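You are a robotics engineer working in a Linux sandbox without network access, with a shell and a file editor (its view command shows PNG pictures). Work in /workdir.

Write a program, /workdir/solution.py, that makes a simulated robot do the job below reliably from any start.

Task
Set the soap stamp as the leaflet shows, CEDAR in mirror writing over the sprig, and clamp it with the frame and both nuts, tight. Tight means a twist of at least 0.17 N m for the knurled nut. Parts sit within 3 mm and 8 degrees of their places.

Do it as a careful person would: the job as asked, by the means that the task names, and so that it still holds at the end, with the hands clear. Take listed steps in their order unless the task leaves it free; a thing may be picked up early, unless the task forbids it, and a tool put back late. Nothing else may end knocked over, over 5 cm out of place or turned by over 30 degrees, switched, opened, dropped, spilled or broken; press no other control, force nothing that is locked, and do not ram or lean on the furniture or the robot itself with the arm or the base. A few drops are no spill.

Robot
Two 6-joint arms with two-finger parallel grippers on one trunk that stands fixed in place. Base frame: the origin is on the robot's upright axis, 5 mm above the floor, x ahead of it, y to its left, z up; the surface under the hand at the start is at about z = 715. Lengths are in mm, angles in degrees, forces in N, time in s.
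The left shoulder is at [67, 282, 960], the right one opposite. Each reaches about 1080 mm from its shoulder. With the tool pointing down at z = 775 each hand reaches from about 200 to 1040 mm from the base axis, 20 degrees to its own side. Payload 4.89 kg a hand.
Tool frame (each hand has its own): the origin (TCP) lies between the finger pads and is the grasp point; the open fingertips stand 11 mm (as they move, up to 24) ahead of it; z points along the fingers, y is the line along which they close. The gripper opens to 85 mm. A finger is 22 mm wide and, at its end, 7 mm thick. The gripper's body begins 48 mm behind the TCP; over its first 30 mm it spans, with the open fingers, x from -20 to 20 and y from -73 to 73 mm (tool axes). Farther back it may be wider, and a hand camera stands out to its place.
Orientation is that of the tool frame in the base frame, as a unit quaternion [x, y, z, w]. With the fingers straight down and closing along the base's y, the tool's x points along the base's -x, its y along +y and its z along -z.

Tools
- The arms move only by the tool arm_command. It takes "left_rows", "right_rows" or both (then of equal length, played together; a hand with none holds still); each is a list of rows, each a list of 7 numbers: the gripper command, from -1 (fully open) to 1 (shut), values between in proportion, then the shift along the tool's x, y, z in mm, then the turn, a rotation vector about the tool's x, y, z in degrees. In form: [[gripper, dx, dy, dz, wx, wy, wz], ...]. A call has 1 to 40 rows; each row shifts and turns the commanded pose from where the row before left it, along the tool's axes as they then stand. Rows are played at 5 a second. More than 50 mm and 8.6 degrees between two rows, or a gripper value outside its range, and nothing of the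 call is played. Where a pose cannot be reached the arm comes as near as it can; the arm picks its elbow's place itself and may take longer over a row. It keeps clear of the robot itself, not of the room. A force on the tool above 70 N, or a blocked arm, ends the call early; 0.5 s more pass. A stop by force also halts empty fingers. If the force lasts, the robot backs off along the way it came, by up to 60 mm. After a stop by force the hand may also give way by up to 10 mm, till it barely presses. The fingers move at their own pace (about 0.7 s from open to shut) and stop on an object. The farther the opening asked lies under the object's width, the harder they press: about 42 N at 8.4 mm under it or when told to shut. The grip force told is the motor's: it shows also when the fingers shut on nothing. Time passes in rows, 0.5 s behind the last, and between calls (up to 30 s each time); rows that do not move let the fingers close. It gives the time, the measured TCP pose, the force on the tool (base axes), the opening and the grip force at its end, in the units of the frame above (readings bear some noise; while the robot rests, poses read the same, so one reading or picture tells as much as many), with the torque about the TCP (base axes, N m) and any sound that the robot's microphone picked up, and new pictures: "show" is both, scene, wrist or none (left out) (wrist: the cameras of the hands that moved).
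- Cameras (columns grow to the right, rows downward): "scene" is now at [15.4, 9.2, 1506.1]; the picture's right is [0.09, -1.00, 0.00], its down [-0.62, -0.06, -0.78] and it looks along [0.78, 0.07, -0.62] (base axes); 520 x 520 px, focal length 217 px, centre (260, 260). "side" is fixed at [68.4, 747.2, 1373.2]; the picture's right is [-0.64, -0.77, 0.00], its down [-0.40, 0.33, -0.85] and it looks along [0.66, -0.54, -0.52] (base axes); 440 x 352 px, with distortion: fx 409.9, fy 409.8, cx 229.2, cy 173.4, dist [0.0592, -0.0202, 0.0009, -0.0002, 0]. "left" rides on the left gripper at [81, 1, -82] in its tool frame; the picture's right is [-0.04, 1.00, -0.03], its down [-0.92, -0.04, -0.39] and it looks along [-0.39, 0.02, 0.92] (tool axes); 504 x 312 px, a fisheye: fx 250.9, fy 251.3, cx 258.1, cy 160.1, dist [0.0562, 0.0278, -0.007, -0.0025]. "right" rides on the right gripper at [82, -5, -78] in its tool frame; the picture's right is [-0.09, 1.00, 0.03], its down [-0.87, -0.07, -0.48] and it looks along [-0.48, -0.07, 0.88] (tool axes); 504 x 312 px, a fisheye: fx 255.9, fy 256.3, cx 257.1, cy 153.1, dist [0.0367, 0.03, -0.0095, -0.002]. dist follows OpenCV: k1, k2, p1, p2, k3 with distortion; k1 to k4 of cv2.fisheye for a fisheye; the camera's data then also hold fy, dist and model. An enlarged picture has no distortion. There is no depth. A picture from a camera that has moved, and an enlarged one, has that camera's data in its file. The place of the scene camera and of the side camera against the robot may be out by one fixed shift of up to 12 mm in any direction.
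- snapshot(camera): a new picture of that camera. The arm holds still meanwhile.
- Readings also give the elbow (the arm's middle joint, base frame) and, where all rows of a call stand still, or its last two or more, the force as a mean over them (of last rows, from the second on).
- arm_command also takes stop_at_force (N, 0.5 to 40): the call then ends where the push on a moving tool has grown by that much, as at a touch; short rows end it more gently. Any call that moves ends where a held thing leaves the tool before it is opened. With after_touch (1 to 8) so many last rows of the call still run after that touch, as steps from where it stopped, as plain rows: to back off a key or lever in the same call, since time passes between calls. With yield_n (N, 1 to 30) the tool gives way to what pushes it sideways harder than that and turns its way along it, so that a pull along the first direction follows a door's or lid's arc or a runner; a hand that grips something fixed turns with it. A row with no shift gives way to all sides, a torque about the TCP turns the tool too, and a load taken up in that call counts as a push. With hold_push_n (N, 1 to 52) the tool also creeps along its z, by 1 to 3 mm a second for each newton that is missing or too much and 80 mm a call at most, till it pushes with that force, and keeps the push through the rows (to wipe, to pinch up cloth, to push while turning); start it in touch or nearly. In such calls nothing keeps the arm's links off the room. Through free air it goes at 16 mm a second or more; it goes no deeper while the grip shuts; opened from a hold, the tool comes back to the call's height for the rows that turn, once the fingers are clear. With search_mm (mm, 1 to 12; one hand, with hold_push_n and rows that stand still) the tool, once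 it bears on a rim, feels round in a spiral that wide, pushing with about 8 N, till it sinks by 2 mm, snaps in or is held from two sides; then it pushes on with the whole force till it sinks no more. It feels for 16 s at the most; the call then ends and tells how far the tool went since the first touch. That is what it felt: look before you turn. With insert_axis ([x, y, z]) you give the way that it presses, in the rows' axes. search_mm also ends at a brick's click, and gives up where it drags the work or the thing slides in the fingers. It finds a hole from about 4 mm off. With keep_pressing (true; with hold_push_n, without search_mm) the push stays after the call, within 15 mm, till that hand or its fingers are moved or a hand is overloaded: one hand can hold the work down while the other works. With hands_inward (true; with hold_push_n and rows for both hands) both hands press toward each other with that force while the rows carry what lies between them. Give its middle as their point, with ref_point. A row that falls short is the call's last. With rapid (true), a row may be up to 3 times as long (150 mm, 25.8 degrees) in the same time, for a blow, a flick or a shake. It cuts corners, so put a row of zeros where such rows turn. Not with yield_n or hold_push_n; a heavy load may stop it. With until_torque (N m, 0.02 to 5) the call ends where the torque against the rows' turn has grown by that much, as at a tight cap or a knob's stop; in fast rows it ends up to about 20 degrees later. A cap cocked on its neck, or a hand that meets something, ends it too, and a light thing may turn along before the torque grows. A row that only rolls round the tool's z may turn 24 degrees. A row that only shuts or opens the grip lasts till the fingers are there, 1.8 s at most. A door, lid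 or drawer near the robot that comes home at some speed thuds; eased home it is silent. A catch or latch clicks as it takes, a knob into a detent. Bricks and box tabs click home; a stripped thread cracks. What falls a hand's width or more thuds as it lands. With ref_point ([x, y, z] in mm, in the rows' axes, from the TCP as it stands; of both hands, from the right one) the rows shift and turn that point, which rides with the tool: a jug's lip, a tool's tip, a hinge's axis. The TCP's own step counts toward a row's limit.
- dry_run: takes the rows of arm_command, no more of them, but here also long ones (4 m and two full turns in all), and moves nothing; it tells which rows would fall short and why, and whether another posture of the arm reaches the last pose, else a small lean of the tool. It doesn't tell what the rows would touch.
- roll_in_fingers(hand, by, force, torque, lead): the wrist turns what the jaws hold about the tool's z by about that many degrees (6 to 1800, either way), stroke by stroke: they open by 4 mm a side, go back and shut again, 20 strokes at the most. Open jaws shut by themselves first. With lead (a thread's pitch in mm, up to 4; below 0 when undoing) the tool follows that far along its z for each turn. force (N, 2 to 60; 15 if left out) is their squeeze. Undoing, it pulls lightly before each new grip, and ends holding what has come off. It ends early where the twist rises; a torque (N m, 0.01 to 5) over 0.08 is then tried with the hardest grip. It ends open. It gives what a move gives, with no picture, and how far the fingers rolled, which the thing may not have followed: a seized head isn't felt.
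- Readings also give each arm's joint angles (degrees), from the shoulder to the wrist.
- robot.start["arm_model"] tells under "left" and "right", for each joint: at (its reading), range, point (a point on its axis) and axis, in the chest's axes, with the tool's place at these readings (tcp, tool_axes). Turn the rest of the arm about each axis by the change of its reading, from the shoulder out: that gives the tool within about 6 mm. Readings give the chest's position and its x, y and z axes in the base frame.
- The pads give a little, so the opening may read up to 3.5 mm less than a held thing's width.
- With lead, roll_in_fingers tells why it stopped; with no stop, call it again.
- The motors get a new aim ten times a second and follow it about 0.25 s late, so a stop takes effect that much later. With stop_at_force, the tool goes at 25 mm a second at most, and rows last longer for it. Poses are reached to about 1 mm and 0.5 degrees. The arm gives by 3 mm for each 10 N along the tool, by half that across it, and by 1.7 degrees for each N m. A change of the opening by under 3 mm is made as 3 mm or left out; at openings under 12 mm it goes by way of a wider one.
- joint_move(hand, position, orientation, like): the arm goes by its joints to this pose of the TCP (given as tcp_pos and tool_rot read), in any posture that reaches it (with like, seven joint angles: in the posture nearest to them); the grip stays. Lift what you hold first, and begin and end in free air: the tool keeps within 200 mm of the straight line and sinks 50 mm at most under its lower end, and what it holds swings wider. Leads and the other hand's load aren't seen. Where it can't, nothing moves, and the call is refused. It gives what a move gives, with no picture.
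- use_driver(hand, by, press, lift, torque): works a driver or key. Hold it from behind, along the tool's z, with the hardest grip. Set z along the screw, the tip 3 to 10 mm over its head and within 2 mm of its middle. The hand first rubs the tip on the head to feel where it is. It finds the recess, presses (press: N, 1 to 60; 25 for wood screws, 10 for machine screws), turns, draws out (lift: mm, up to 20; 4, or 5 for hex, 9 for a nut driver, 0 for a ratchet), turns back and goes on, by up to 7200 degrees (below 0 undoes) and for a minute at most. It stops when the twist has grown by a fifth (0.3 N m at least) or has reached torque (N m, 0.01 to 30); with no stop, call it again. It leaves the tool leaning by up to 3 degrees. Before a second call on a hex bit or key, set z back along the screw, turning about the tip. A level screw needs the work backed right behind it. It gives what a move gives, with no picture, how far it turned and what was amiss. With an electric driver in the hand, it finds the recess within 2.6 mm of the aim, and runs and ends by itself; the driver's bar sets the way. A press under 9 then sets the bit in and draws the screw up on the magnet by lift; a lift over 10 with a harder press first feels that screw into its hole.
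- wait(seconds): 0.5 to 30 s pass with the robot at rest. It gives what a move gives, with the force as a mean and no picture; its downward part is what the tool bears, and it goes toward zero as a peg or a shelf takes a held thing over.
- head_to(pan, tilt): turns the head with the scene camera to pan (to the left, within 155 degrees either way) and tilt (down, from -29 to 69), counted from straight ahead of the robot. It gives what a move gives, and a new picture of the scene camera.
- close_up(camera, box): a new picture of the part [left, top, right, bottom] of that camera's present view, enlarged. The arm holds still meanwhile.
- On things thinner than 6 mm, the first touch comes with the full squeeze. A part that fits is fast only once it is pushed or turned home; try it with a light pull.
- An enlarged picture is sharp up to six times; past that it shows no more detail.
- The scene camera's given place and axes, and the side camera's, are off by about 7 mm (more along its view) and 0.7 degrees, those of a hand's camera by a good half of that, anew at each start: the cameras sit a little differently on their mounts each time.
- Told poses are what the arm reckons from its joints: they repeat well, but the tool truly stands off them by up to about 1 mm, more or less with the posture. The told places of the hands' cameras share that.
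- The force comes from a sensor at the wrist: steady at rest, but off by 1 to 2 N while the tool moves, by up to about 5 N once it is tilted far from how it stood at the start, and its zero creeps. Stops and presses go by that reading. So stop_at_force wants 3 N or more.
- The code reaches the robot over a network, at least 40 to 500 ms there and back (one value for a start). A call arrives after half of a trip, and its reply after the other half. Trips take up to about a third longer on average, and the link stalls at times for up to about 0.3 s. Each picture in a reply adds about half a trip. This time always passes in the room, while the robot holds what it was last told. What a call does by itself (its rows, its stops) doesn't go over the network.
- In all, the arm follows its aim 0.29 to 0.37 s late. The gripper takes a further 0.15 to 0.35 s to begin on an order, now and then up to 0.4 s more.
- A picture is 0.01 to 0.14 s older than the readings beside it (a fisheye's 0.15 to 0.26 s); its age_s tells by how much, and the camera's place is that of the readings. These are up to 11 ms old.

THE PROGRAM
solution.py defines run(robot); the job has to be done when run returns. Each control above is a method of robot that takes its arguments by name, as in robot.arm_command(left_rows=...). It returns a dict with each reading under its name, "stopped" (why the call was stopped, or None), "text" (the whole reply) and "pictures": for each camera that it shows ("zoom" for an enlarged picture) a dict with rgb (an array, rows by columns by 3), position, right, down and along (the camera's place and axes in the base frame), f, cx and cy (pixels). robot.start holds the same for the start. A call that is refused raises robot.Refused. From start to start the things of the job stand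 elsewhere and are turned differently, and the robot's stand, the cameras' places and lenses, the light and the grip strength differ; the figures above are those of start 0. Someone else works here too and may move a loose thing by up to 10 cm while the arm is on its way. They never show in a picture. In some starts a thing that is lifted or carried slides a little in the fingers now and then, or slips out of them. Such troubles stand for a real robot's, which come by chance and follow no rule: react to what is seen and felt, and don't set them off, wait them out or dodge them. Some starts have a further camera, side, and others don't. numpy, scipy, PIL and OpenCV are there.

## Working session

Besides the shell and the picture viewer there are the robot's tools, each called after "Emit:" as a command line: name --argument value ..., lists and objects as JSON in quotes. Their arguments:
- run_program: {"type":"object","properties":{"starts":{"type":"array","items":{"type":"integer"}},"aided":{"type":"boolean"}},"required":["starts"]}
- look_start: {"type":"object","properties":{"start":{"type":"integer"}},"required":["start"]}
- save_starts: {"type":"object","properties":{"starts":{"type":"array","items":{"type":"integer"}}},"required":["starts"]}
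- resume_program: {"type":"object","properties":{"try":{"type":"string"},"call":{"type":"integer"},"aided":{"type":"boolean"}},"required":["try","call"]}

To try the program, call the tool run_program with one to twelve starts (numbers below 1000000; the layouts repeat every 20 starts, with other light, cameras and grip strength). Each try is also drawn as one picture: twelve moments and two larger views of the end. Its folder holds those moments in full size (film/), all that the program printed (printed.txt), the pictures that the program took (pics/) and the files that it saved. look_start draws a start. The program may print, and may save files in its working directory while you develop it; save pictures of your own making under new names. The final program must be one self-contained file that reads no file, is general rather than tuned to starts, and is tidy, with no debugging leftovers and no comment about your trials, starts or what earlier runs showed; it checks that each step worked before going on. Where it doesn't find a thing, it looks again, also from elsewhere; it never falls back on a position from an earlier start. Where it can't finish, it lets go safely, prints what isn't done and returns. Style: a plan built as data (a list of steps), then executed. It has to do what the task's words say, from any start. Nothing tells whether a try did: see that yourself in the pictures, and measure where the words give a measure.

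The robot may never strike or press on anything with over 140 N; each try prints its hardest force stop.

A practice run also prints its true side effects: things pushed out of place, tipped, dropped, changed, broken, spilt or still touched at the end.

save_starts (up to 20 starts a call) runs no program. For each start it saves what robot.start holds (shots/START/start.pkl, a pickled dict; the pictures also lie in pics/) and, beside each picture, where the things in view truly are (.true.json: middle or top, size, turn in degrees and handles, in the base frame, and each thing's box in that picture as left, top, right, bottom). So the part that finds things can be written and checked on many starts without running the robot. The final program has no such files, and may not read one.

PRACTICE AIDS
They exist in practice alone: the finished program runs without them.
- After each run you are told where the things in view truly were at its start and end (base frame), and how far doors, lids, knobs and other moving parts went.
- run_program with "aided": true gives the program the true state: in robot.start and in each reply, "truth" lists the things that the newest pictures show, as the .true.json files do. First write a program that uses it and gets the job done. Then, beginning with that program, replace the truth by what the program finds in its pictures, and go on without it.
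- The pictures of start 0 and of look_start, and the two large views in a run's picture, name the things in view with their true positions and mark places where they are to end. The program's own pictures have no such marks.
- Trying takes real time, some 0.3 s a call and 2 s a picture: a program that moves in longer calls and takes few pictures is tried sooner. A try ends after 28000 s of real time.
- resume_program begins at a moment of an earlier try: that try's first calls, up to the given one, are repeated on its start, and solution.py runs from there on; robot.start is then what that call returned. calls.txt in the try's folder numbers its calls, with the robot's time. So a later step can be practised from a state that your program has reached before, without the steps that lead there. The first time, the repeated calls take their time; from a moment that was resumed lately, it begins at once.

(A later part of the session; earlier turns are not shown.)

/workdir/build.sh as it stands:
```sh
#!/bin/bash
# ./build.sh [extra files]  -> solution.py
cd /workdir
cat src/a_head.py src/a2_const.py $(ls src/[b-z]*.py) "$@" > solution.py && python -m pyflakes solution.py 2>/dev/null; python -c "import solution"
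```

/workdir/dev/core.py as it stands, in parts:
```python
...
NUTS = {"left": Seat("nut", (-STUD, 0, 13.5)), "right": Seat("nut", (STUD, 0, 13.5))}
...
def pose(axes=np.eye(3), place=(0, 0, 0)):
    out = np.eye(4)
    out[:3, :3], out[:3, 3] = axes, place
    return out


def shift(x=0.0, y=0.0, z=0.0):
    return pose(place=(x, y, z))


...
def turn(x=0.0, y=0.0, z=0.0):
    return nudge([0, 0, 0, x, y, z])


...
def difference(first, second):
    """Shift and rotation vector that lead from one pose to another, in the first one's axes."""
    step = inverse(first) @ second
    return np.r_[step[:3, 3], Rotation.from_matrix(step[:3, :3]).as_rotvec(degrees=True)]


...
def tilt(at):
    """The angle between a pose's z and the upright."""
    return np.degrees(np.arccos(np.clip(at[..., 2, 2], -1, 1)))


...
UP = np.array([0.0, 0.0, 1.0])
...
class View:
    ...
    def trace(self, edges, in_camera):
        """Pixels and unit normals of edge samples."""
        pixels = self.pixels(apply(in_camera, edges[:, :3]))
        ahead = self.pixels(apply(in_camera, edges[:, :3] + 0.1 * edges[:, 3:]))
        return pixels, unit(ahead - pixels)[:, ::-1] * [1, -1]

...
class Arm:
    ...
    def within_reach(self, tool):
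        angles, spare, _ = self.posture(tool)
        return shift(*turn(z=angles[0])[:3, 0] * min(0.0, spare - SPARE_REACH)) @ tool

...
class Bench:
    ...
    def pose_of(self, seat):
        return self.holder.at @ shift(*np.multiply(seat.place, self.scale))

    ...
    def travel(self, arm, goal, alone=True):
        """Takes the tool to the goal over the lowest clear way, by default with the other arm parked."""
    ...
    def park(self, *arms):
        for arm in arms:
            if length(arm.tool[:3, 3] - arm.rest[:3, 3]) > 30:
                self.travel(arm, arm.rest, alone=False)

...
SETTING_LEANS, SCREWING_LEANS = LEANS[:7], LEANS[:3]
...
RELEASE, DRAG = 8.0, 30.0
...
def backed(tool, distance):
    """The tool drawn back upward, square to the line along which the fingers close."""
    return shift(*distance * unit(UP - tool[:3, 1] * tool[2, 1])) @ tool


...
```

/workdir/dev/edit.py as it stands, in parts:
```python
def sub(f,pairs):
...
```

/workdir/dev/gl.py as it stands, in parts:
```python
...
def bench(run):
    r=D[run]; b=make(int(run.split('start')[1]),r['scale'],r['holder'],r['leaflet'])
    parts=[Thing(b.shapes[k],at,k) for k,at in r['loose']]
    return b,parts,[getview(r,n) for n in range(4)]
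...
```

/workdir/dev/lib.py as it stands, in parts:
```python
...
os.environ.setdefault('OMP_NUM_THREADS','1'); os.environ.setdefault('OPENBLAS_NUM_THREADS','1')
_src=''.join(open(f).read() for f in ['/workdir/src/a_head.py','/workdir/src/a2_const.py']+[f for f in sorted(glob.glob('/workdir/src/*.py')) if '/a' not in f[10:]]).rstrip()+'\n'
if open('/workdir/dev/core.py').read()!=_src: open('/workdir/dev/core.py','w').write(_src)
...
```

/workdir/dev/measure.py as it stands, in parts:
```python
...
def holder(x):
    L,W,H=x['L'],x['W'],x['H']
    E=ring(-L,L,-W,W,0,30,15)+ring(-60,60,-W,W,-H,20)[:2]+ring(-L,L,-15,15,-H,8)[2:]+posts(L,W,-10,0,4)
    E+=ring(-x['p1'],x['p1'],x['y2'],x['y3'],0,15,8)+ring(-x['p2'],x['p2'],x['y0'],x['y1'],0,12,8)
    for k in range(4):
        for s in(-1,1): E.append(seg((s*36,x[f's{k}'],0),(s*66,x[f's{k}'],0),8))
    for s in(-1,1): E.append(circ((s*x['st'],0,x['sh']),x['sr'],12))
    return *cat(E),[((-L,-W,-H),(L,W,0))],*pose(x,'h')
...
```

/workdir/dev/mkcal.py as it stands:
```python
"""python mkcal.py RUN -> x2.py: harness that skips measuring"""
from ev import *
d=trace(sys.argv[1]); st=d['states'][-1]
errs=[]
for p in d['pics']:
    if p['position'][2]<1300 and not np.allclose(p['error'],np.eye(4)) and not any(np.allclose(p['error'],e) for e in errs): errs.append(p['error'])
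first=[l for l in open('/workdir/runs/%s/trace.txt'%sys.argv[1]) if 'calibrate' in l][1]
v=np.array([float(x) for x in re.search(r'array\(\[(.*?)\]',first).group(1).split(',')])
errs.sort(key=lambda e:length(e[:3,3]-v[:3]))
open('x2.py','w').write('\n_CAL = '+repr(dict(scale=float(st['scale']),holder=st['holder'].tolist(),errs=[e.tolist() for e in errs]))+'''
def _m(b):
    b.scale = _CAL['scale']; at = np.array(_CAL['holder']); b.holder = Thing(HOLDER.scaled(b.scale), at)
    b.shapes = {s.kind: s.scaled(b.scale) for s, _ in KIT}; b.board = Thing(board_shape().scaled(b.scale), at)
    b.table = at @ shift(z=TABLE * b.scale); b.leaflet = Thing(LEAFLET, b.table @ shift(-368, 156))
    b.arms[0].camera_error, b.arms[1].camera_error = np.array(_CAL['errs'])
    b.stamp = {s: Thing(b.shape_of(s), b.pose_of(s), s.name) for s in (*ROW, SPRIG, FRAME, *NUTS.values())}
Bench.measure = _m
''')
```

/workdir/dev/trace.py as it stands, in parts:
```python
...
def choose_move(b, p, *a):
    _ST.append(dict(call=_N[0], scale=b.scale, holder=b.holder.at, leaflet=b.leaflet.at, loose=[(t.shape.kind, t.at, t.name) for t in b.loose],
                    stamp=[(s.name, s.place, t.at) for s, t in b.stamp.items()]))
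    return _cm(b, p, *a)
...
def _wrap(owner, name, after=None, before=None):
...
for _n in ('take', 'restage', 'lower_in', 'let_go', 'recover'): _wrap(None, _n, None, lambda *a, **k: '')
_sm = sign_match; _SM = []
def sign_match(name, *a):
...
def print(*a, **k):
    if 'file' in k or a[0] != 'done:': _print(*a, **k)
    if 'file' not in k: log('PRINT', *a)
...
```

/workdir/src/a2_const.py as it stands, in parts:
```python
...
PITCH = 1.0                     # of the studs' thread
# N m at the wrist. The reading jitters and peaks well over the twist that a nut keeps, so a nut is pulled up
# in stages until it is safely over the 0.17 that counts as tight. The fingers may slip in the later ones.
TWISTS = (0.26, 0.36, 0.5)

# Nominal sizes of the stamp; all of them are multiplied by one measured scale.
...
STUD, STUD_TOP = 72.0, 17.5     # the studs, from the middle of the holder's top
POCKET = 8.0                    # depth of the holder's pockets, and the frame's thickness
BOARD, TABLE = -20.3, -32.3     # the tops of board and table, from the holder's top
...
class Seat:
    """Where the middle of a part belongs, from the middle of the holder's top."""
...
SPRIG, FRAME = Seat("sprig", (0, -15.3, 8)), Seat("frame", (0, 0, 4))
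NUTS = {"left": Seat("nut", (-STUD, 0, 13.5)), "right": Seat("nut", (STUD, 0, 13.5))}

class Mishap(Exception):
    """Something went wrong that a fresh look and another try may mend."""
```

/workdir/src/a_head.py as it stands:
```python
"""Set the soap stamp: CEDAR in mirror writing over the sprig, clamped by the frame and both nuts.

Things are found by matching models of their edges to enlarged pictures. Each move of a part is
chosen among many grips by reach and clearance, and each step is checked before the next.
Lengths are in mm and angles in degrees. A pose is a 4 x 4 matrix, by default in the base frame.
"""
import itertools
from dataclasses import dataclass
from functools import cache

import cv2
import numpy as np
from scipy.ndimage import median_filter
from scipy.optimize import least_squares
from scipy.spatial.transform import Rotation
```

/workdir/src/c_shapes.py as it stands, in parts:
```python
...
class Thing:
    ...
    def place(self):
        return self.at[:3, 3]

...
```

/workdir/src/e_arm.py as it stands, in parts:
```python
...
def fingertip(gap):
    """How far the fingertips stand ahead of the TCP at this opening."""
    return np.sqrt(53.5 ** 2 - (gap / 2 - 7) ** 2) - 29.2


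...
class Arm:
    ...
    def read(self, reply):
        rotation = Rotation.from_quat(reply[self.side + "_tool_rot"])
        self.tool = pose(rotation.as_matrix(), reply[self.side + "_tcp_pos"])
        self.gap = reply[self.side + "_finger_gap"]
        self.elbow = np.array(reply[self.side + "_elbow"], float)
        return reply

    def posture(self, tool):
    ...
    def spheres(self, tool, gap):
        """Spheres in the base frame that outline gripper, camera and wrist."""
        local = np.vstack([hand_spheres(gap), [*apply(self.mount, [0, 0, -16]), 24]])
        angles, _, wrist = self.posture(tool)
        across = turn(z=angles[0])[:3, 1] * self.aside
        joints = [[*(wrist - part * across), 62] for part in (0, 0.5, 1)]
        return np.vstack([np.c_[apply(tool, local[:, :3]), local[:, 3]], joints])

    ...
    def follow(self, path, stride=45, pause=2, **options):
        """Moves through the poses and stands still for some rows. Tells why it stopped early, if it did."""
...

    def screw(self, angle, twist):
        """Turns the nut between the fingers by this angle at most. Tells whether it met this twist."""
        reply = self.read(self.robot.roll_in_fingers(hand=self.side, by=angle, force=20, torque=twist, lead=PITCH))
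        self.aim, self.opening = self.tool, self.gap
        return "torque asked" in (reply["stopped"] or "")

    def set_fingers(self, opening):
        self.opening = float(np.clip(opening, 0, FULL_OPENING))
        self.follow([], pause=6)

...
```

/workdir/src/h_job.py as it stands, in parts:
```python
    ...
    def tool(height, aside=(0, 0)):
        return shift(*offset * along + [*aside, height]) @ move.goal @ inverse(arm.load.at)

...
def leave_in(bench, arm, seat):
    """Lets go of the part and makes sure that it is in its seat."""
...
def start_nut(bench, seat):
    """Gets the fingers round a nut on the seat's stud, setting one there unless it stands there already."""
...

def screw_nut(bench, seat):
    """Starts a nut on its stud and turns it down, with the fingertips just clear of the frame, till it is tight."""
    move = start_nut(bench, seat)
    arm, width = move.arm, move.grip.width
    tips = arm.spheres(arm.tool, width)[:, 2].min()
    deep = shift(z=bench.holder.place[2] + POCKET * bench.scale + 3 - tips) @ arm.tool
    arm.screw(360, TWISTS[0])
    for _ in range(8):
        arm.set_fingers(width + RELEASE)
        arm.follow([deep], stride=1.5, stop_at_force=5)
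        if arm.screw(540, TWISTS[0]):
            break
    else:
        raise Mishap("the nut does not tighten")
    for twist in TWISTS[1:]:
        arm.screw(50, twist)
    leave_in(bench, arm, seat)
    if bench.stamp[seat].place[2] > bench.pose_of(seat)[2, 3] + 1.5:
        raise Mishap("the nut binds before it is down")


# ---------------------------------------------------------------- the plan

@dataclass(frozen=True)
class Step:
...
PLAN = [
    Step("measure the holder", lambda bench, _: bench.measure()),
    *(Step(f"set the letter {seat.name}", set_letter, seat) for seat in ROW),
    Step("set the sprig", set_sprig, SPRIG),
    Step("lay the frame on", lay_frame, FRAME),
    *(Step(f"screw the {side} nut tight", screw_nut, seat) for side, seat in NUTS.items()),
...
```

```bash
cd /workdir && sed -n 1,215p src/d_vision.py
```

```text
# ---------------------------------------------------------------- pictures

DIRECTIONS = 12


def camera_pose(picture):
    axes = np.column_stack([picture["right"], picture["down"], picture["along"]])
    return pose(Rotation.from_matrix(axes).as_matrix(), picture["position"])


def picture_box(lens, camera, points, margin):
    """The part of a camera's full picture that shows the points and a margin around them."""
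    seen = np.atleast_2d(apply(inverse(camera), points))
    flat = seen[:, :2] / np.maximum(seen[:, 2:], 20)
    low, high = flat.min(0), flat.max(0)
    half = (high - low).max() / 2 + margin / max(seen[:, 2].mean(), 20)
    rim = (low + high) / 2 + half * np.array([[-1, 0], [1, 0], [0, -1], [0, 1]])
    if lens.get("model") == "fisheye":
        rim = cv2.fisheye.distortPoints(rim[None], np.eye(3), np.array(lens["dist"], float))[0]
    rim = rim * lens["f"] + [lens["cx"], lens["cy"]]
    size = np.array(lens["rgb"].shape[1::-1])
    return np.r_[np.clip(rim.min(0), 0, size - 30), np.clip(rim.max(0), 30, size)].tolist()


def blur(image, sigma):
    return cv2.GaussianBlur(image, (0, 0), sigma)


def sample(image, pixels, how=cv2.INTER_LINEAR):
    pixels = pixels.astype(np.float32)
    return cv2.remap(image, pixels[..., 0], pixels[..., 1], how, borderMode=cv2.BORDER_CONSTANT)


def slopes(image):
    return [cv2.Scharr(image, -1, *order, scale=1 / 32) for order in ((1, 0), (0, 1))]


def evidence(strength):
    """Maps an edge's strength, in units of the grain, to a vote between 0 and 1."""
    return 1 - np.exp(-np.maximum(strength - 0.7, 0) / 3)


class View:
    """An enlarged, undistorted picture with the pose of its camera."""

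    def __init__(self, picture, camera_error):
        self.told = camera_pose(picture)
        self.camera = self.told @ camera_error
        self.focal, self.centre = picture["f"], np.array([picture["cx"], picture["cy"]])
        self.rgb = blur(picture["rgb"].astype(np.float32), 0.7)
        self.size = np.array(self.rgb.shape[1::-1])
        red, green, blue = np.moveaxis(self.rgb, 2, 0)
        grey = (red + green + blue) / 3
        light = blur(grey, 4)[..., None] + 40
        opponents = np.dstack([grey, red - green, green - blue])
        fine = [slope / light for slope in slopes(opponents)]
        grain = np.median(np.hypot(*fine), axis=(0, 1)) + np.float32([0.004, 0.002, 0.002])
        self.slopes = [slope / grain for slope in fine]
        self.shading = length(np.hypot(*slopes(blur(opponents, 3.5))) / light / grain)
        self.maps = {}

    @property
    def eye(self):
        return self.camera[:3, 3]

    def pixels(self, seen):
        return seen[..., :2] / np.maximum(seen[..., 2:], 1) * self.focal + self.centre

    def project(self, points):
        return self.pixels(apply(inverse(self.camera), points))

    def shows(self, pixels, border=4):
        return ((pixels > border) & (pixels < self.size - 1 - border)).all(-1)

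    def magnification(self, point):
        return self.focal / max(apply(inverse(self.camera), point)[2], 20)

    def trace(self, edges, in_camera):
        """Pixels and unit normals of edge samples."""
        pixels = self.pixels(apply(in_camera, edges[:, :3]))
        ahead = self.pixels(apply(in_camera, edges[:, :3] + 0.1 * edges[:, 3:]))
        return pixels, unit(ahead - pixels)[:, ::-1] * [1, -1]

    def nearest_edges(self, pixels, normals, reach):
        """For each sample, the offset along its normal to the likeliest edge, and that edge's vote."""
        offsets = np.arange(-2.5 * reach - 1, 2.5 * reach + 1.1, max(0.25, reach / 20))
        spots = pixels[:, None] + offsets[None, :, None] * normals[:, None]
        along = normals[:, None, ::-1] * [1, -1]
        across, down = (sum(sample(slope, spots + step * along, cv2.INTER_CUBIC) for step in (-2, 0, 2)) / 3
                        for slope in self.slopes)
        strength = crispness(across, down, normals[:, None, None, 0], normals[:, None, None, 1],
                             sample(self.shading, spots))
        peak = (strength >= np.roll(strength, 1, 1)) & (strength > np.roll(strength, -1, 1))
        merit = peak * np.maximum(strength, 0) ** 0.6 * np.exp(-0.5 * (offsets / reach) ** 2)
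        best = merit.argmax(1)
        return offsets[best], evidence((strength * peak)[np.arange(len(best)), best])

    def edge_maps(self, cell):
        """Votes for an edge of each direction nearby, on a grid of cells so many pixels wide."""
        if cell in self.maps:
            return self.maps[cell]
        maps = []
        spread = cv2.getStructuringElement(cv2.MORPH_ELLIPSE, (2 * int(cell * 0.7) + 1,) * 2)
        for angle in np.arange(DIRECTIONS, dtype=np.float32) * np.pi / DIRECTIONS:
            votes = blur(evidence(crispness(*self.slopes, np.cos(angle), np.sin(angle), self.shading)), 1)
            votes = cv2.resize(cv2.dilate(votes, spread), None, fx=1 / cell, fy=1 / cell,
                               interpolation=cv2.INTER_AREA)
            maps.append(blur(votes, 0.7) - 0.8 * blur(votes, 4))
        return self.maps.setdefault(cell, np.array(maps, np.float32))

    def brass(self, zoom):
        """How much each pixel looks like brass: a warmer yellow than its surroundings, near sharp edges."""
        def excess(tint):
            level = np.clip(80 + 160 * tint, 0, 255)
            return (level - cv2.medianBlur(level.astype(np.uint8), 2 * int(30 * zoom) + 1)) / 40

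        red, green, blue = np.moveaxis(self.rgb + 12, 2, 0)
        yellowness, redness = 1 - blue / np.minimum(red, green), 1 - green / red
        warmth = excess(yellowness) + np.maximum(excess(redness), 0) * np.clip((yellowness - 0.5) / 0.075, 0, 2)
        sharp = blur(evidence(length(np.hypot(*self.slopes)) - self.shading), 5 * zoom)
        return np.clip(warmth, 0, 1) * np.clip((sharp - 0.1) / 0.2, 0, 1)


def crispness(across, down, cos, sin, shading):
    """Strength of a sharp edge with the given normal; soft shadows and wood grain count for little."""
    return length(across * cos + down * sin) - 0.8 * length(across * sin - down * cos) - 0.8 * shading


class Glints:
    """A map over the table of the brass that one view shows and that nothing known explains."""
    CELL, HALF = 2.0, np.array([680, 400])

    def __init__(self, view, table):
        self.table, self.eye = table, apply(inverse(table), view.eye)
        x, y = np.meshgrid(*(np.arange(-half, half, self.CELL) for half in self.HALF))
        ground = apply(table, np.dstack([x, y, 0 * x]))
        pixels = view.project(ground)
        zoom = view.magnification(ground.reshape(-1, 3)[length(pixels - view.centre).argmin()])
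        brass = sample(view.brass(min(zoom, 3)), pixels)
        bands = median_filter(brass, size=(1, 55))
        self.map = np.maximum(brass - bands, 0) * np.interp(y, [170, 210, 300], [1, 0.35, 0])

    def strike(self, points):
        """Strikes out what lies behind these points as the camera sees them."""
        rays = apply(inverse(self.table), points) - self.eye
        ground = self.eye + rays * self.eye[2] / np.maximum(-rays[:, 2:], 20)
        outline = cv2.convexHull(np.round((ground[:, :2] + self.HALF) / self.CELL).astype(np.int32))
        cv2.fillConvexPoly(self.map, outline, 0)
        cv2.polylines(self.map, [outline], True, 0, 5)

    def strongest(self):
        """The strength of the strongest glint, and points down the camera's ray to it."""
        _, strength, _, cell = cv2.minMaxLoc(cv2.GaussianBlur(self.map, (0, 0), 3.5, sigmaY=6))
        ground = np.r_[np.multiply(cell, self.CELL) - self.HALF, 0]
        return strength, apply(self.table, ground + np.outer(np.arange(100, 0, -1) / self.eye[2], self.eye - ground))


# ---------------------------------------------------------------- finding and fitting shapes

def search(shape, views, attitudes, places, grain, keep, floor=0.0, cover=NOTHING):
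    """Tries the shape in all attitudes at all places, which lie close together, but never under the floor.

    Gives the best (score, pose) pairs, one for each attitude at most.
    """
    middle = places.mean(0)
    prepared = []
    for view in views:
        cell = max(round(4 * grain * view.magnification(middle)) / 4, 1.0)
        spots = (view.project(places) + 0.5) / cell - 0.5
        corner = np.floor(spots.min(0))
        columns, rows = np.round(spots - corner).astype(int).T
        size = (rows.max() + 1, columns.max() + 1)
        padded = np.pad(view.edge_maps(cell), ((0, 0), (size[0],) * 2, (size[1],) * 2))
        windows = np.lib.stride_tricks.sliding_window_view(padded, size, axis=(1, 2))
        prepared.append((view, cell, corner + size[::-1], windows, rows * size[1] + columns))
    found = []
    for attitude in attitudes:
        at = shift(*middle) @ attitude
        total = np.minimum(places[:, 2] + (shape.points @ attitude[2, :3]).min() - floor, 0)
        for view, cell, corner, windows, spots in prepared:
            pixels, normals = view.trace(shape.visible(at, view, cover), inverse(view.camera) @ at)
            columns, rows = np.round((pixels - view.project(middle)) / cell + corner).astype(int).T
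            direction = np.round(heading(normals.T) / 180 * DIRECTIONS).astype(int) % DIRECTIONS
            votes = windows[direction, np.clip(rows, 0, windows.shape[1] - 1),
                            np.clip(columns, 0, windows.shape[2] - 1)]
            total = total + votes.mean(0).ravel()[spots] / len(views)
        found.append((total.max(), shift(*places[total.argmax()]) @ attitude))
    return sorted(found, key=lambda item: -item[0])[:keep]


def grid(middle, reach, step):
    axes = [np.arange(-(r // step), r // step + 1) * step for r in reach]
    return np.stack(np.meshgrid(*axes), -1).reshape(-1, 3) + middle


def adjust(views, edges_in, in_camera, spreads, reaches):
    """Pull edge samples onto the pictures' edges by varying some parameters around zero.

    edges_in(values, view) gives the visible samples and in_camera(values, view) their transform.
    Gives the values and, for each view, the share of the samples that lie on an edge.
    """
    spreads = np.array(spreads, float)
    values = np.zeros(len(spreads))
    probes = np.diag(np.minimum(spreads, 1) * 0.01)
    for reach in reaches:
        system, wanted, shares = [np.diag(1 / spreads)], [-values / spreads], []
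        for view in views:
            edges, transform = edges_in(values, view), in_camera(values, view)
            edges = edges[view.shows(view.trace(edges, transform)[0])]
            if len(edges) < 12:
                shares.append(0.0)
                continue
            pixels, normals = view.trace(edges, transform)
            width = max(reach * view.focal / apply(transform, edges[:, :3])[:, 2].mean(), 1.0)
```

```bash
cd /workdir && cat dev/edit.py && python - <<'E'
import sys; sys.path.insert(0,'dev')
from edit import sub
sub('src/a2_const.py',[(('# N m at the wrist.','TWISTS = (0.26, 0.36, 0.5)\n'),'XXX')])
E
sed -n 1,14p src/a2_const.py; grep -n "def nut_shape" -A22 src/c_shapes.py; sed -n 215,262p src/d_vision.py
```

```text
def sub(f,pairs):
    f='/workdir/'+f
    s=open(f).read()
    for a,b in pairs:
        if isinstance(a,tuple):
            i=s.index(a[0]); j=s.index(a[1],i) if a[1] else len(s); s=s[:i]+b+s[j:]
        else:
            assert a in s,(f,a); s=s.replace(a,b)
    open(f,'w').write(s)

FULL_OPENING = 85.0
ROUGH_TABLE = 715.0             # where the search for the holder begins
SPARE_REACH = 3.0               # by which an arm stays short of its full stretch
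PATIENCE = 14                   # mishaps before giving up
PITCH = 1.0                     # of the studs' thread
XXXTWISTS = (0.26, 0.36, 0.5)

# Nominal sizes of the stamp; all of them are multiplied by one measured scale.
SCALES = (0.9, 0.93, 0.96, 0.99, 1.02, 1.05)
FACE, RELIEF = 13.7, 16.0       # a block's face and its raised sign, over the block's middle
STUD, STUD_TOP = 72.0, 17.5     # the studs, from the middle of the holder's top
POCKET = 8.0                    # depth of the holder's pockets, and the frame's thickness
BOARD, TABLE = -20.3, -32.3     # the tops of board and table, from the holder's top
118:def nut_shape():
119-    solid = sum((box(12.1, 3.25, 5.5).moved(turn(z=angle)) for angle in range(0, 180, 30)), NOTHING)
120-    rims = [circle((0, 0, z), radius, count) for z in (-5.3, 5.3) for radius, count in ((12.65, 48), (3.25, 16))]
121-    faces = tuple(Faces(turn(z=angle), (2, 12.5, 5.5)) for angle in range(0, 180, 20))
122-    return Shape("nut", solid, np.vstack(rims), (*faces, Faces(turn(x=90), (9, 5.5, 9))))
123-
124-
125-def frame_shape():
126-    solid = sum((box((side * 34.5, side * 85), 29, 4) + box(85, (side * 23.7, side * 29), 4)
127-                 for side in (-1, 1)), NOTHING)
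128-    holes = [circle((side * STUD, 0, z), 3.75, 10) for side in (-1, 1) for z in (-3.96, 3.96)]
129-    faces = (Faces(turn(), (85, 29, 4)), *(Faces(shift(x=x) @ turn(x=90), (25, 4, 29)) for x in (-60, 60)))
130-    return Shape("frame", solid, np.vstack([cage(85, 29, 3.96, 5), cage(34.5, 23.7, 3.96, 5), *holes]), faces)
131-
132-
133-def holder_shape():
134-    """The holder's origin is the middle of its top; x runs along the row of letters."""
135-    top, wall = (0, 0), (BOARD, 0)
136-    solid = box(90, 37.8, (BOARD, -POCKET)) + box(90, (-5, 1), wall)
137-    edges = [cage(90, 37.8, top, 5), cage(33.7, (1, 26), top, 4), cage(25.7, (-26, -5), top, 4)]
138-    for side in (-1, 1):
139-        edges += [line((side * 36, y, 0), (side * 88, y, 0), 8) for y in (-26, -5, 1, 26)]
140-        edges += [line((side * 90, y, 0), (side * 90, y, -10), 4) for y in (-37.8, 37.8)]
            width = max(reach * view.focal / apply(transform, edges[:, :3])[:, 2].mean(), 1.0)
            offsets, votes = view.nearest_edges(pixels, normals, width)
            shares.append(np.mean(votes * np.exp(-0.25 * (offsets / width) ** 2)))
            moved = [view.pixels(apply(in_camera(values + probe, view), edges[:, :3])) for probe in probes]
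            jacobian = ((np.array(moved) - pixels) * normals).sum(2).T / probes.diagonal()
            weights = np.sqrt(votes / (1 + (1.5 * offsets / width) ** 2)) / width
            system.append(jacobian * weights[:, None])
            wanted.append(offsets * weights)
        values = values + np.linalg.lstsq(np.vstack(system), np.concatenate(wanted), rcond=None)[0]
    return values, np.array(shares)


def narrowing(first, last=0.35):
    return [*np.geomspace(first, last, int(np.log(first / last) * 4) + 2), last, last]


def fit(shape, at, views, reach, spreads=(10, 10, 10, 20, 20, 20), cover=NOTHING, axes=np.eye(4)):
    """Refine a pose; spreads tell how far it may be off along and about the given axes.

    Gives the pose and the share of its edges that the pictures confirm.
    """
    pivot = pose(axes[:3, :3], at[:3, 3])
    rest = inverse(pivot) @ at
    values, shares = adjust(views, lambda v, view: shape.visible(pivot @ nudge(v) @ rest, view, cover),
                            lambda v, view: inverse(view.camera) @ pivot @ nudge(v) @ rest,
                            spreads, narrowing(reach))
    return pivot @ nudge(values) @ rest, shares.mean()


def locate(shapes, views, attitudes, places, grain, keep=4, floor=0.0, **options):
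    """The thing that matches the views best among these shapes, and the share of its edges seen."""
    fits = [(shape, *fit(shape, at, views, 1.2 * grain, **options)) for shape in shapes
            for _, at in search(shape, views, attitudes or RESTS[shape.kind], places, grain, keep, floor)]
    shape, at, share = max(fits, key=lambda item: item[2])
    return Thing(shape, at), share


def scan(shape, view, attitudes, middles, reach, grain):
    """The best (score, pose) within reach of each of the middles that the view shows, best first."""
    found = [search(shape, [view], attitudes, grid(middle, (reach, reach, 0), 0.8 * grain), grain, 1)[0]
             for middle in middles if view.shows(view.project(middle))]
    return sorted(found, key=lambda item: -item[0])


def turns(tips, step):
    """Attitudes made of each tipped pose and all turns about the upright within its period."""
    return [turn(z=angle) @ tip for tip, period in tips for angle in range(0, period, step)]
```

```bash
cd /workdir && python - <<'E'
import sys; sys.path.insert(0,'dev')
from edit import sub
sub('src/a2_const.py',[('XXXTWISTS = (0.26, 0.36, 0.5)\n','''SNUG = 0.26                     # N m at which rolling a nut ends; that reading peaks over what the nut keeps
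TIGHT = 0.17 + 0.06             # N m that a nut must bear, with room for friction under the fingertips' push
'''),
("BOARD, TABLE = -20.3","NUT = 11.0                      # a nut's height\nBOARD, TABLE = -20.3"),
('NUTS = {"left": Seat("nut", (-STUD, 0, 13.5)), "right": Seat("nut", (STUD, 0, 13.5))}',
 'NUTS = {side: Seat("nut", (x, 0, POCKET + NUT / 2)) for side, x in (("left", -STUD), ("right", STUD))}')])
sub('src/e_arm.py',[('''        self.elbow = np.array(reply[self.side + "_elbow"], float)
''','''        self.elbow = np.array(reply[self.side + "_elbow"], float)
        self.twist = -self.tool[:3, 2] @ reply[self.side + "_moment"]
'''),
(('    def screw(self, angle, twist):','    def set_fingers'),'''    def screw(self, angle):
        """Rolls the nut between the fingers by this angle at most. Tells whether it came snug."""
        reply = self.read(self.robot.roll_in_fingers(hand=self.side, by=angle, force=20, torque=SNUG, lead=PITCH))
        self.aim, self.opening = self.tool, self.gap
        return "torque asked" in (reply["stopped"] or "")

    def press_and_turn(self, push, angle):
        """Builds up a push on what the fingertips touch, then turns them. Gives the twist that this meets."""
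        idle, still = self.twist, [self.aim] * 8
        turning = [self.aim @ turn(z=turned) for turned in range(4, angle + 1, 4)]
        self.follow(still + turning, pause=0, hold_push_n=push, keep_pressing=True)
        self.aim = self.tool
        return self.twist - idle

''')])
sub('src/h_job.py',[(('def screw_nut(bench, seat):','\n# ---------------------------------------------------------------- the plan'),'''def run_down(bench, move):
    """Rolls a nut down its stud, with the fingertips just clear of the frame, till it is snug."""
    arm, width = move.arm, move.grip.width
    tips = arm.spheres(arm.tool, width)[:, 2].min()
    deep = shift(z=bench.holder.place[2] + POCKET * bench.scale + 3 - tips) @ arm.tool
    arm.screw(360)
    for _ in range(7):
        arm.set_fingers(width + RELEASE)
        arm.follow([deep], stride=1.5, stop_at_force=5)
        if arm.screw(540):
            break


def pull_up(bench, move):
    """Turns a nut on with the fingertips pressed on its top, which holds better than a pinch. Gives the twist."""
    arm, gap, angle = move.arm, 4, 44
    axes = (move.goal @ move.grip.tool @ turn(z=-angle / 2))[:3, :3]
    touch = pose(axes, move.goal[:3, 3] + NUT / 2 * bench.scale * UP) @ shift(z=-fingertip(gap))
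    arm.follow([shift(z=8) @ touch], stride=4)
    arm.set_fingers(gap)
    if not arm.follow([shift(z=-5) @ touch], stride=1, stop_at_force=5):
        raise Mishap("the nut is not felt on its stud")
    if arm.tool[2, 3] > touch[2, 3] + 2.5:
        raise Mishap("the nut is not down on the frame")
    twist = arm.press_and_turn(48, angle)
    arm.follow([shift(z=24) @ arm.tool], stride=4)
    return twist


def screw_nut(bench, seat):
    """Starts a nut on its stud, runs it down and pulls it up till it bears more than the twist asked for."""
    move = start_nut(bench, seat)
    run_down(bench, move)
    if not any(pull_up(bench, move) > TIGHT for _ in range(3)):
        raise Mishap("the nut does not tighten")
    leave_in(bench, move.arm, seat)
    if bench.stamp[seat].place[2] > bench.pose_of(seat)[2, 3] + 1.5:
        raise Mishap("the nut binds before it is down")

''')])
sub('dev/trace.py',[("_sm = sign_match;","_wrap(None, 'pull_up', lambda o, b, m: 'twist %.2f lean %.0f' % (o, 180 - tilt(m.arm.tool)))\n_sm = sign_match;")])
E
./build.sh dev/trace.py; grep -n "roll_in" runs/022_start133/calls.txt | head -20; grep -n "choose_move -> ('nut'" runs/022_start133/trace.txt | cut -c1-260
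```

```text
449:449 1284.3 s roll_in_fingers
452:452 1328.9 s roll_in_fingers
455:455 1372.7 s roll_in_fingers
458:458 1416.7 s roll_in_fingers
461:461 1447.2 s roll_in_fingers
462:462 1459.8 s roll_in_fingers
463:463 1467.3 s roll_in_fingers
506:506 1617.7 s roll_in_fingers
509:509 1663.0 s roll_in_fingers
512:512 1706.6 s roll_in_fingers
515:515 1751.3 s roll_in_fingers
518:518 1782.4 s roll_in_fingers
519:519 1795.0 s roll_in_fingers
520:520 1802.4 s roll_in_fingers
433: 414 1172   choose_move -> ('nut', 'right', 'grip', array([ -0.  ,  -0.  , -21.35,  -0.  ,   0.  , -20.  ]), 'merit 1.05 open +14', 'pick', array([11., -0., -0.,  6.]), 116, 'put', array([24., -0., -0., -4.]), 170) (12s)
448: 433 1238   choose_move -> ('nut', 'left', 'grip', array([  -0. ,   -0. ,  -22.1,   -0. ,   -0. , -180. ]), 'merit 0.93 open +14', 'pick', array([-23.,   0.,   0.,  -1.]), 177, 'put', array([-8., -0.,  0.,  1.]), 48) (3s)
498: 471 1800   choose_move -> ('nut', 'right', 'grip', array([ -0. ,  -0. , -22.1,  -0. ,   0. , -40. ]), 'merit 0.93 open +14', 'pick', array([-2., -0., -0., -2.]), 72, 'put', array([24., -0., -0., -4.]), 170) (5s)
513: 490 1881   choose_move -> ('nut', 'left', 'grip', array([ -1.88,   0.68, -22.88,   6.98,  -1.23, 159.86]), 'merit 0.84 open +14', 'pick', array([-23.,  -5.,  -0.,  -3.]), 200, 'put', array([-16.,  -5.,  -1., -11.]), 17) (1s)
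561: 528 2397   choose_move -> ('nut', 'left', 'grip', array([  -0.  ,   -0.  ,  -21.35,   -0.  ,   -0.  , -100.  ]), 'merit 1.05 open +14', 'pick', array([-8., -0.,  0., 21.]), 48, 'put', array([-8., -0.,  0., 21.]), 48) (2s)
574: 542 2476   choose_move -> ('nut', 'left', 'grip', array([  1.  ,  -1.73, -22.88,  -2.62,  -4.53, -59.96]), 'merit 0.84 open +14', 'pick', array([-16.,  -5.,  -1., -11.]), 17, 'put', array([-16.,  -5.,  -1., -11.]), 17) (0s)
```

```bash
cd /workdir && python - <<'E'
import sys; sys.path.insert(0,'dev')
from edit import sub
sub('src/h_job.py',[("def pull_up(bench, move):","def pull_up(bench, move, seat):"),
("    touch = pose(axes, move.goal[:3, 3] + NUT / 2 * bench.scale * UP) @ shift(z=-fingertip(gap))","    touch = pose(axes, bench.pose_of(seat)[:3, 3] + NUT / 2 * bench.scale * UP) @ shift(z=-fingertip(gap))"),
("pull_up(bench, move) > TIGHT","pull_up(bench, move, seat) > TIGHT")])
sub('dev/trace.py',[("lambda o, b, m: 'twist","lambda o, b, m, s: 'twist")])
E
cat > dev/x.py <<'E'

def _tq(b, _):
    def state():
        r = b.robot.snapshot(camera='scene')['truth']
        return [(t['name'][:8], np.round(t['centre'], 1).tolist(), t['yaw']) for t in r if 'nut' in t['name'] or 'holder' in t['name']]
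    print(state())
    _pu = globals()['pull_up']
    def pu(*a):
        o = _pu(*a); print('twist %.2f' % o); return o
    globals()['pull_up'] = pu
    for seat in [*NUTS.values(), NUTS['right'], NUTS['right']]:
        screw_nut(b, seat)
        b.park(*b.arms)
        print(state())
PLAN[1:] = [Step('torque', _tq)]
PATIENCE = 1
E
cd dev && python mkcal.py 022_start133 && cd .. && ./build.sh dev/trace.py dev/resume.py dev/x.py dev/x2.py; sed -n 518,528p runs/022_start133/calls.txt; tail -5 runs/022_start133/printed.txt | cut -c1-200
```

```text
518 1782.4 s roll_in_fingers
519 1795.0 s roll_in_fingers
520 1802.4 s roll_in_fingers
521 1804.4 s arm_command
522 1806.5 s arm_command
523 1812.9 s arm_command
524 1815.9 s arm_command
525 1818.4 s arm_command
526 1818.5 s close_up
527 1823.0 s arm_command
528 1823.1 s close_up
set the letter C: the letter slipped out of the fingers
lay the frame on: the frame slipped out of the fingers
F37 z-0.15@-2 -2:0.20
F36 z-0.07@-1 -2:0.00 -1:0.21 0:0.22
calls 563 pictures 151 cpu 144
```

Emit:
resume_program --try "022_start133" --call 526 --aided true

```text
start 133: the program ran to its end; ended at 1930 s after 37 calls; force stops 0; side effects: none; picture: runs/025_start133/film.png
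truly, at the start (base frame, mm): letter block middle [958.0, 450.0, 739.0], turned -64.0 degrees; letter block middle [875.0, 204.0, 739.0], turned 101.0 degrees; letter block middle [959.0, 390.0, 739.0], turned 3.0 degrees; letter block middle [790.0, 426.0, 739.0], turned -176.0 degrees; letter block middle [964.0, 305.0, 739.0], turned 114.0 degrees; sprig block middle [863.0, -99.0, 739.0], turned 93.0 degrees; clamp frame middle [979.0, -118.0, 739.0], turned 50.0 degrees; knurled nut middle [910.0, -320.0, 718.0], turned 92.0 degrees; knurled nut middle [823.0, -140.0, 729.0], turned 103.0 degrees
truly, at the end (base frame, mm): letter block middle [917.0, 76.0, 750.0], turned -87.0 degrees; letter block middle [916.0, 89.0, 750.0], turned -87.0 degrees; letter block middle [915.0, 101.0, 750.0], turned -87.0 degrees; letter block middle [915.0, 113.0, 750.0], turned -87.0 degrees; letter block middle [914.0, 125.0, 750.0], turned -87.0 degrees; sprig block middle [889.0, 99.0, 750.0], turned -87.0 degrees; clamp frame middle [903.0, 100.0, 747.0], turned -87.0 degrees; knurled nut middle [907.0, 33.0, 756.0], turned 59.0 degrees; knurled nut middle [900.0, 167.0, 756.0], turned 57.0 degrees
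truly, parts that move: brown carton left wall turns from 90 (shut) to 0 (open) degrees: 2 at the start, 2 to 2 on the way, 2 at the end; brown carton back bottom flap turns from 90 (shut) to 0 (open) degrees: 0 at the start, 0 to 0 on the way, 0 at the end; brown carton back wall turns from 90 (shut) to 0 (open) degrees: 178 at the start, 178 to 178 on the way, 178 at the end; brown carton front bottom flap turns from 90 (shut) to 0 (open) degrees: 0 at the start, 0 to 0 on the way, 0 at the end; brown carton left bottom flap turns from 90 (shut) to 0 (open) degrees: 0 at the start, 0 to 0 on the way, 0 at the end
[('knurled ', [906.0, 33.0, 756.0], 59.0), ('knurled ', [900.0, 166.0, 756.0], 57.0), ('type hol', [903.0, 99.0, 741.0], -87.0)]
twist 0.10
twist 0.22
twist 0.20
torque: the nut does not tighten
not done: torque
calls 33 pictures 3 cpu 5
```

```bash
cd /workdir && ls runs | tail -3 && cut -c1-220 runs/025_start133/trace.txt
```

```text
023_start128
024_start128
025_start133
   0 1949   __init__ -> None (0s)
   0 1949 PRINT done: measure the holder
   1 1949 PRINT [('knurled ', [906.0, 33.0, 756.0], 59.0), ('knurled ', [900.0, 166.0, 756.0], 57.0), ('type hol', [903.0, 99.0, 741.0], -87.0)]
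   1 1951   choose_move -> ('nut', 'left', 'grip', array([ -0. ,  -0. , -22.1,  -0. ,   0. , -80. ]), 'merit 0.93 open +14', 'pick', array([-8., -0.,  0.,  1.]), 48, 'put', array([-8., -0.,  0.,  1.]), 48) (2s)
   3 1956   fit straddle nut 0.95 moved [-1.16  1.25  0.   -0.   -0.    0.  ] at [-67.79   1.25  12.49] ev0
   4 1957     move set_fingers l at [-66.32  -0.1   74.51] err [0. 0. 0.] F [ 0.3 -1.1  0.5] gap 37.2 
   5 1959     move straddle l at [-67.75   1.08  56.51] err [ 0.03 -0.17 -0.08] F [ 0.4 -0.6  0.3] gap 37.2 
   6 1961     move straddle l at [-67.86   0.89  34.21] err [-0.08 -0.36 -0.38] F [-0.6 -0.8 -0.2] gap 37.2 
   7 1979     roll 360 the twist at the wrist rose to the torque asked for 0.0 [899.9, 166.1, 777.0] [0.13, 0.05, -0.01]
   8 1981     move set_fingers l at [-67.57   0.77  34.21] err [0. 0. 0.] F [-0.2 -0.8  0.3] gap 32.8 
   9 1982     move run_down l at [-67.67   0.78  34.21] err [ 0.19 -0.11 -0.37] F [ 0.2 -1.3  0.1] gap 32.8 
  10 2000     roll 540 the twist at the wrist rose to the torque asked for 0.0 [899.8, 166.1, 777.0] [0.1, 0.13, 0.0]
  11 2001     move pull_up l at [-66.71   0.02  49.51] err [-0.09  0.02 -0.13] F [ 0.1 -1.1 -1.1] gap 32.8 
  12 2003     move set_fingers l at [-66.71   0.02  49.41] err [0. 0. 0.] F [ 0.1 -0.8 -0.8] gap 3.6 
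  13 2006     move pull_up l at [-66.7    0.22  41.91] err [-0.08  0.22  5.27] F [ 0.1 -1.5 -0.5] gap 3.6 in row 10 (left hand): FORCE as was asked; the commanded pose now lies on the row's line, 
  14 2020     move press_and_turn l at [-62.84   1.11  41.61] err [ 3.86  0.88 -0.3 ] F [-4.9 -8.  46.6] gap 0.0 
  15 2029     move pull_up l at [-66.18   0.49  41.71] err [ -3.34  -0.61 -23.9 ] F [ 2.3 -2.3  6.8] gap 0.0 
  15 2029   pull_up -> twist 0.10 lean 0 (29s)
  15 2029 PRINT twist 0.10
  16 2032     move pull_up l at [-66.95  -0.56  42.01] err [-0.32 -0.56 -7.63] F [-0.1 -1.6  0. ] gap 4.0 in row 4 (left hand): the held thing left the tool; the commanded pose is now the measured
  17 2035     move set_fingers l at [-67.05  -0.56  42.11] err [0. 0. 0.] F [ 0.2 -1.6 -0.2] gap 4.0 
  18 2038     move pull_up l at [-66.96  -0.76  42.01] err [-0.33 -0.76  5.37] F [ 0.4 -0.6  0.4] gap 4.0 in row 5 (left hand): FORCE as was asked; the commanded pose now lies on the row's line, a
  19 2053     move press_and_turn l at [-63.61   0.05  41.51] err [ 3.35  0.81 -0.5 ] F [-9.9 -5.6 47.8] gap 0.0 
  20 2062     move pull_up l at [-66.7    0.22  41.51] err [ -3.1    0.18 -24.  ] F [ 0.3 -1.4  0.4] gap 0.0 in row 8 (left hand): the held thing left the tool; the commanded pose is now the measured
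  20 2062   pull_up -> twist 0.22 lean 0 (33s)
  20 2062 PRINT twist 0.22
  21 2065     move pull_up l at [-66.5    0.31  50.01] err [0.13 0.31 0.37] F [ 0.3 -0.6 -0.5] gap 4.0 
  22 2067     move set_fingers l at [-66.5    0.31  49.91] err [0. 0. 0.] F [ 0.1 -0.8 -0.5] gap 4.0 
  23 2071     move pull_up l at [-66.7    0.22  41.71] err [-0.08  0.22  5.07] F [ 0.4 -1.   0.2] gap 0.0 in row 13 (left hand): FORCE as was asked; the commanded pose now lies on the row's line, 
  24 2083     move press_and_turn l at [-64.2    1.88  41.61] err [ 2.5   1.66 -0.1 ] F [-6.4 -3.5 46.8] gap 0.0 
  25 2092     move pull_up l at [-66.1    1.99  41.61] err [ -1.9    0.11 -24.  ] F [ 0.4 -1.3  0.3] gap 0.0 in row 9 (left hand): the held thing left the tool; the commanded pose is now the measured
  25 2092   pull_up -> twist 0.20 lean 0 (30s)
  25 2092 PRINT twist 0.20
  25 2092 PRINT torque: the nut does not tighten
  25 2092 recover 
  25 2092 let_go 
  26 2096     move set_fingers l at [-66.1    1.99  41.81] err [0. 0. 0.] F [-0.1 -1.7  0.2] gap 4.0 
  27 2099     move let_go l at [-66.31   1.8   71.41] err [-0.16 -0.22 -0.4 ] F [ 0.1 -1.1 -0.8] gap 4.0 
  29 2102     move set_fingers l at [-11.5  -10.12 117.81] err [0. 0. 0.] F [ 0.  -0.3 -0.6] gap 85.2 
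  30 2103   fit anchor holder 0.87 moved [-0.87  0.56  0.12  0.   -0.   -0.47] at [-0.87  0.56  0.12] ev1
  32 2107   fit anchor holder 0.89 moved [-1.21  0.73  0.09 -0.   -0.   -0.24] at [-1.21  0.73  0.09] ev2
  32 2107   read_sign -> ('R', 'R0.95 E0.56') (0s)
  32 2107   read_sign -> ('A', 'A0.96 E0.45') (0s)
  32 2107   read_sign -> ('D', 'D0.94 C0.76') (0s)
  32 2107   read_sign -> ('E', 'E0.92 C0.55') (0s)
  32 2107   read_sign -> ('C', 'C0.92 D0.74') (0s)
  32 2107   read_sign -> ('sprig', 's0.91 s0.55') (0s)
  32 2107   locate seen_in frame 0.87 [ 0.23 -0.19  3.95  0.48  0.08  0.08] ev3
  32 2107   locate seen_in nut 0.95 [-66.73   0.14  13.11  -0.9   -0.13   0.  ] ev4
  32 2108   locate seen_in nut 0.93 [66.93 -0.16 13.07 -0.09  0.32 -0.  ] ev5
  32 2108   check_stamp -> [('frame', [0.2, -0.2, 0.3]), ('nut', [-0.1, 0.1, 0.6]), ('nut', [0.3, -0.2, 0.6])] (9s)
  33 2112 PRINT not done: torque
```

View /workdir/runs/025_start133/film.png

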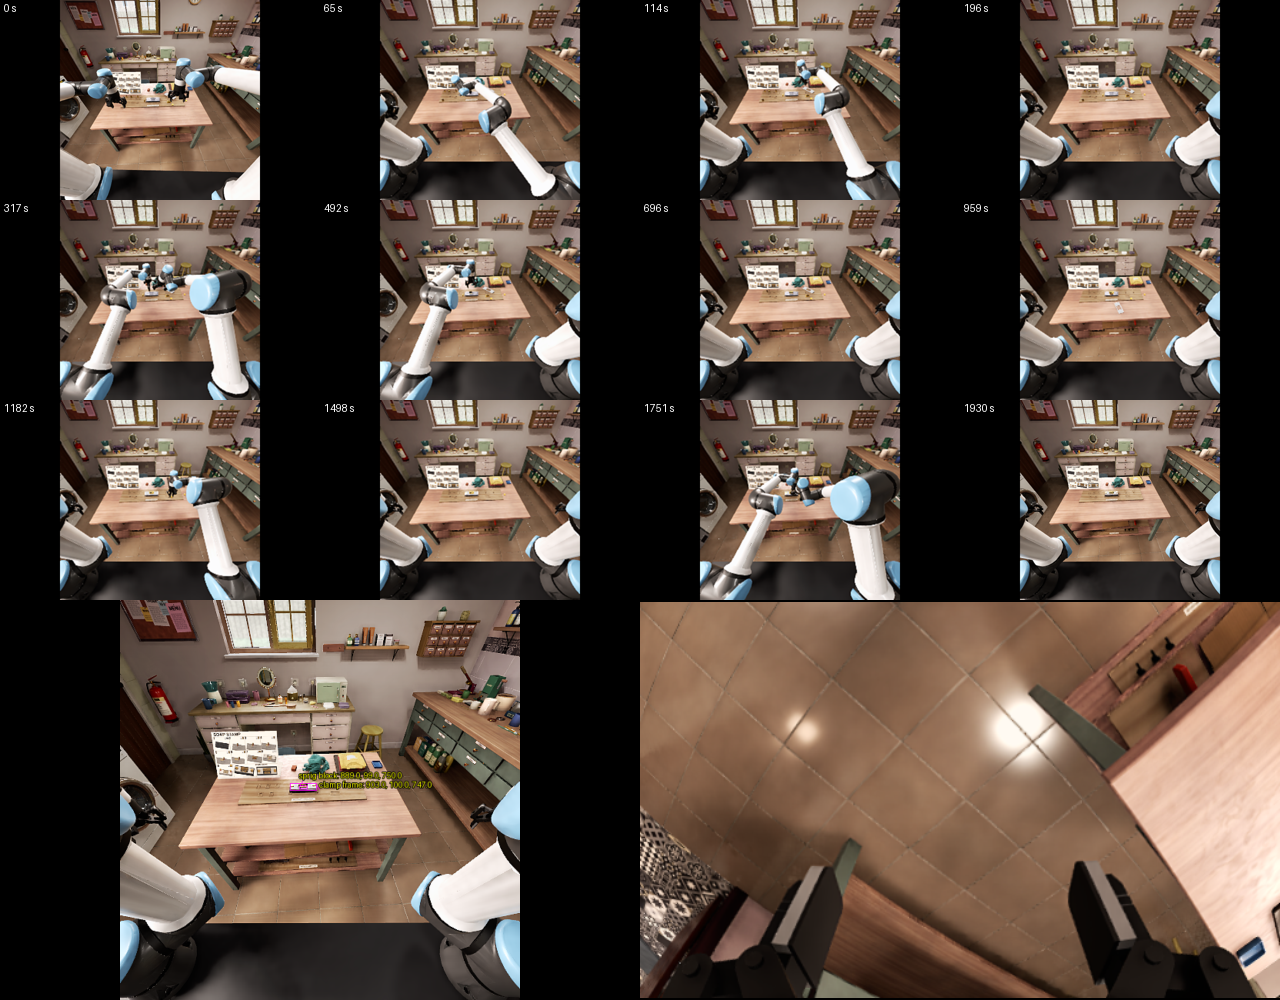

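```bash
cd /workdir && cat > dev/x.py <<'E'

def _tq(b, _):
    def state():
        r = b.robot.snapshot(camera='scene')['truth']
        return [(t['name'][:4], np.round(t['centre'], 1).tolist()[:2], t['yaw']) for t in r if 'nut' in t['name'] or 'holder' in t['name']]
    print(state())
    for seat in NUTS.values():
        nut = b.stamp[seat]; move = choose_move(b, nut, [nut.at], SCREWING_LEANS); arm = move.arm
        b.travel(arm, arm.within_reach(backed(nut.at @ move.grip.tool, 40)))
        for gap in (13, 0, 16, 10, 13):
            angle = 44
            axes = (move.goal @ move.grip.tool @ turn(z=-angle / 2))[:3, :3]
            touch = pose(axes, b.pose_of(seat)[:3, 3] + NUT / 2 * b.scale * UP) @ shift(z=-fingertip(gap))
            arm.follow([shift(z=8) @ touch], stride=4); arm.set_fingers(gap)
            arm.follow([shift(z=-5) @ touch], stride=1, stop_at_force=5)
            idle, t0 = arm.twist, arm.tool; out = []
            for rs in ([0] * 8 + [4] * 3, [4] * 4, [4] * 4):
                r = arm.read(b.robot.arm_command(**{arm.side + '_rows': [[1 - 2 * gap / 85, 0, 0, 0, 0, 0, a] for a in rs]}, hold_push_n=48, keep_pressing=True)); arm.aim = arm.tool
                out.append('%.2f g%.1f F%s d%s M%s' % (arm.twist - idle, arm.gap, (arm.tool[:3, :3].T @ r[arm.side + '_wrist_force']).round().astype(int), difference(t0, arm.tool)[:2].round(1), (arm.tool[:3, :3].T @ r[arm.side + '_moment'])[:2].round(1)))
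            s = arm.follow([shift(z=28) @ arm.tool], stride=4)
            print('gap', gap, ' | '.join(out), 'lift %.0f' % (arm.tool[2, 3] - t0[2, 3]), bool(s))
            arm.follow([shift(z=8) @ touch], stride=4)
        b.park(*b.arms); print(state())
PLAN[1:] = [Step('torque', _tq)]
PATIENCE = 1
E
./build.sh dev/trace.py dev/resume.py dev/x.py dev/x2.py
```

```text
(no output)
```

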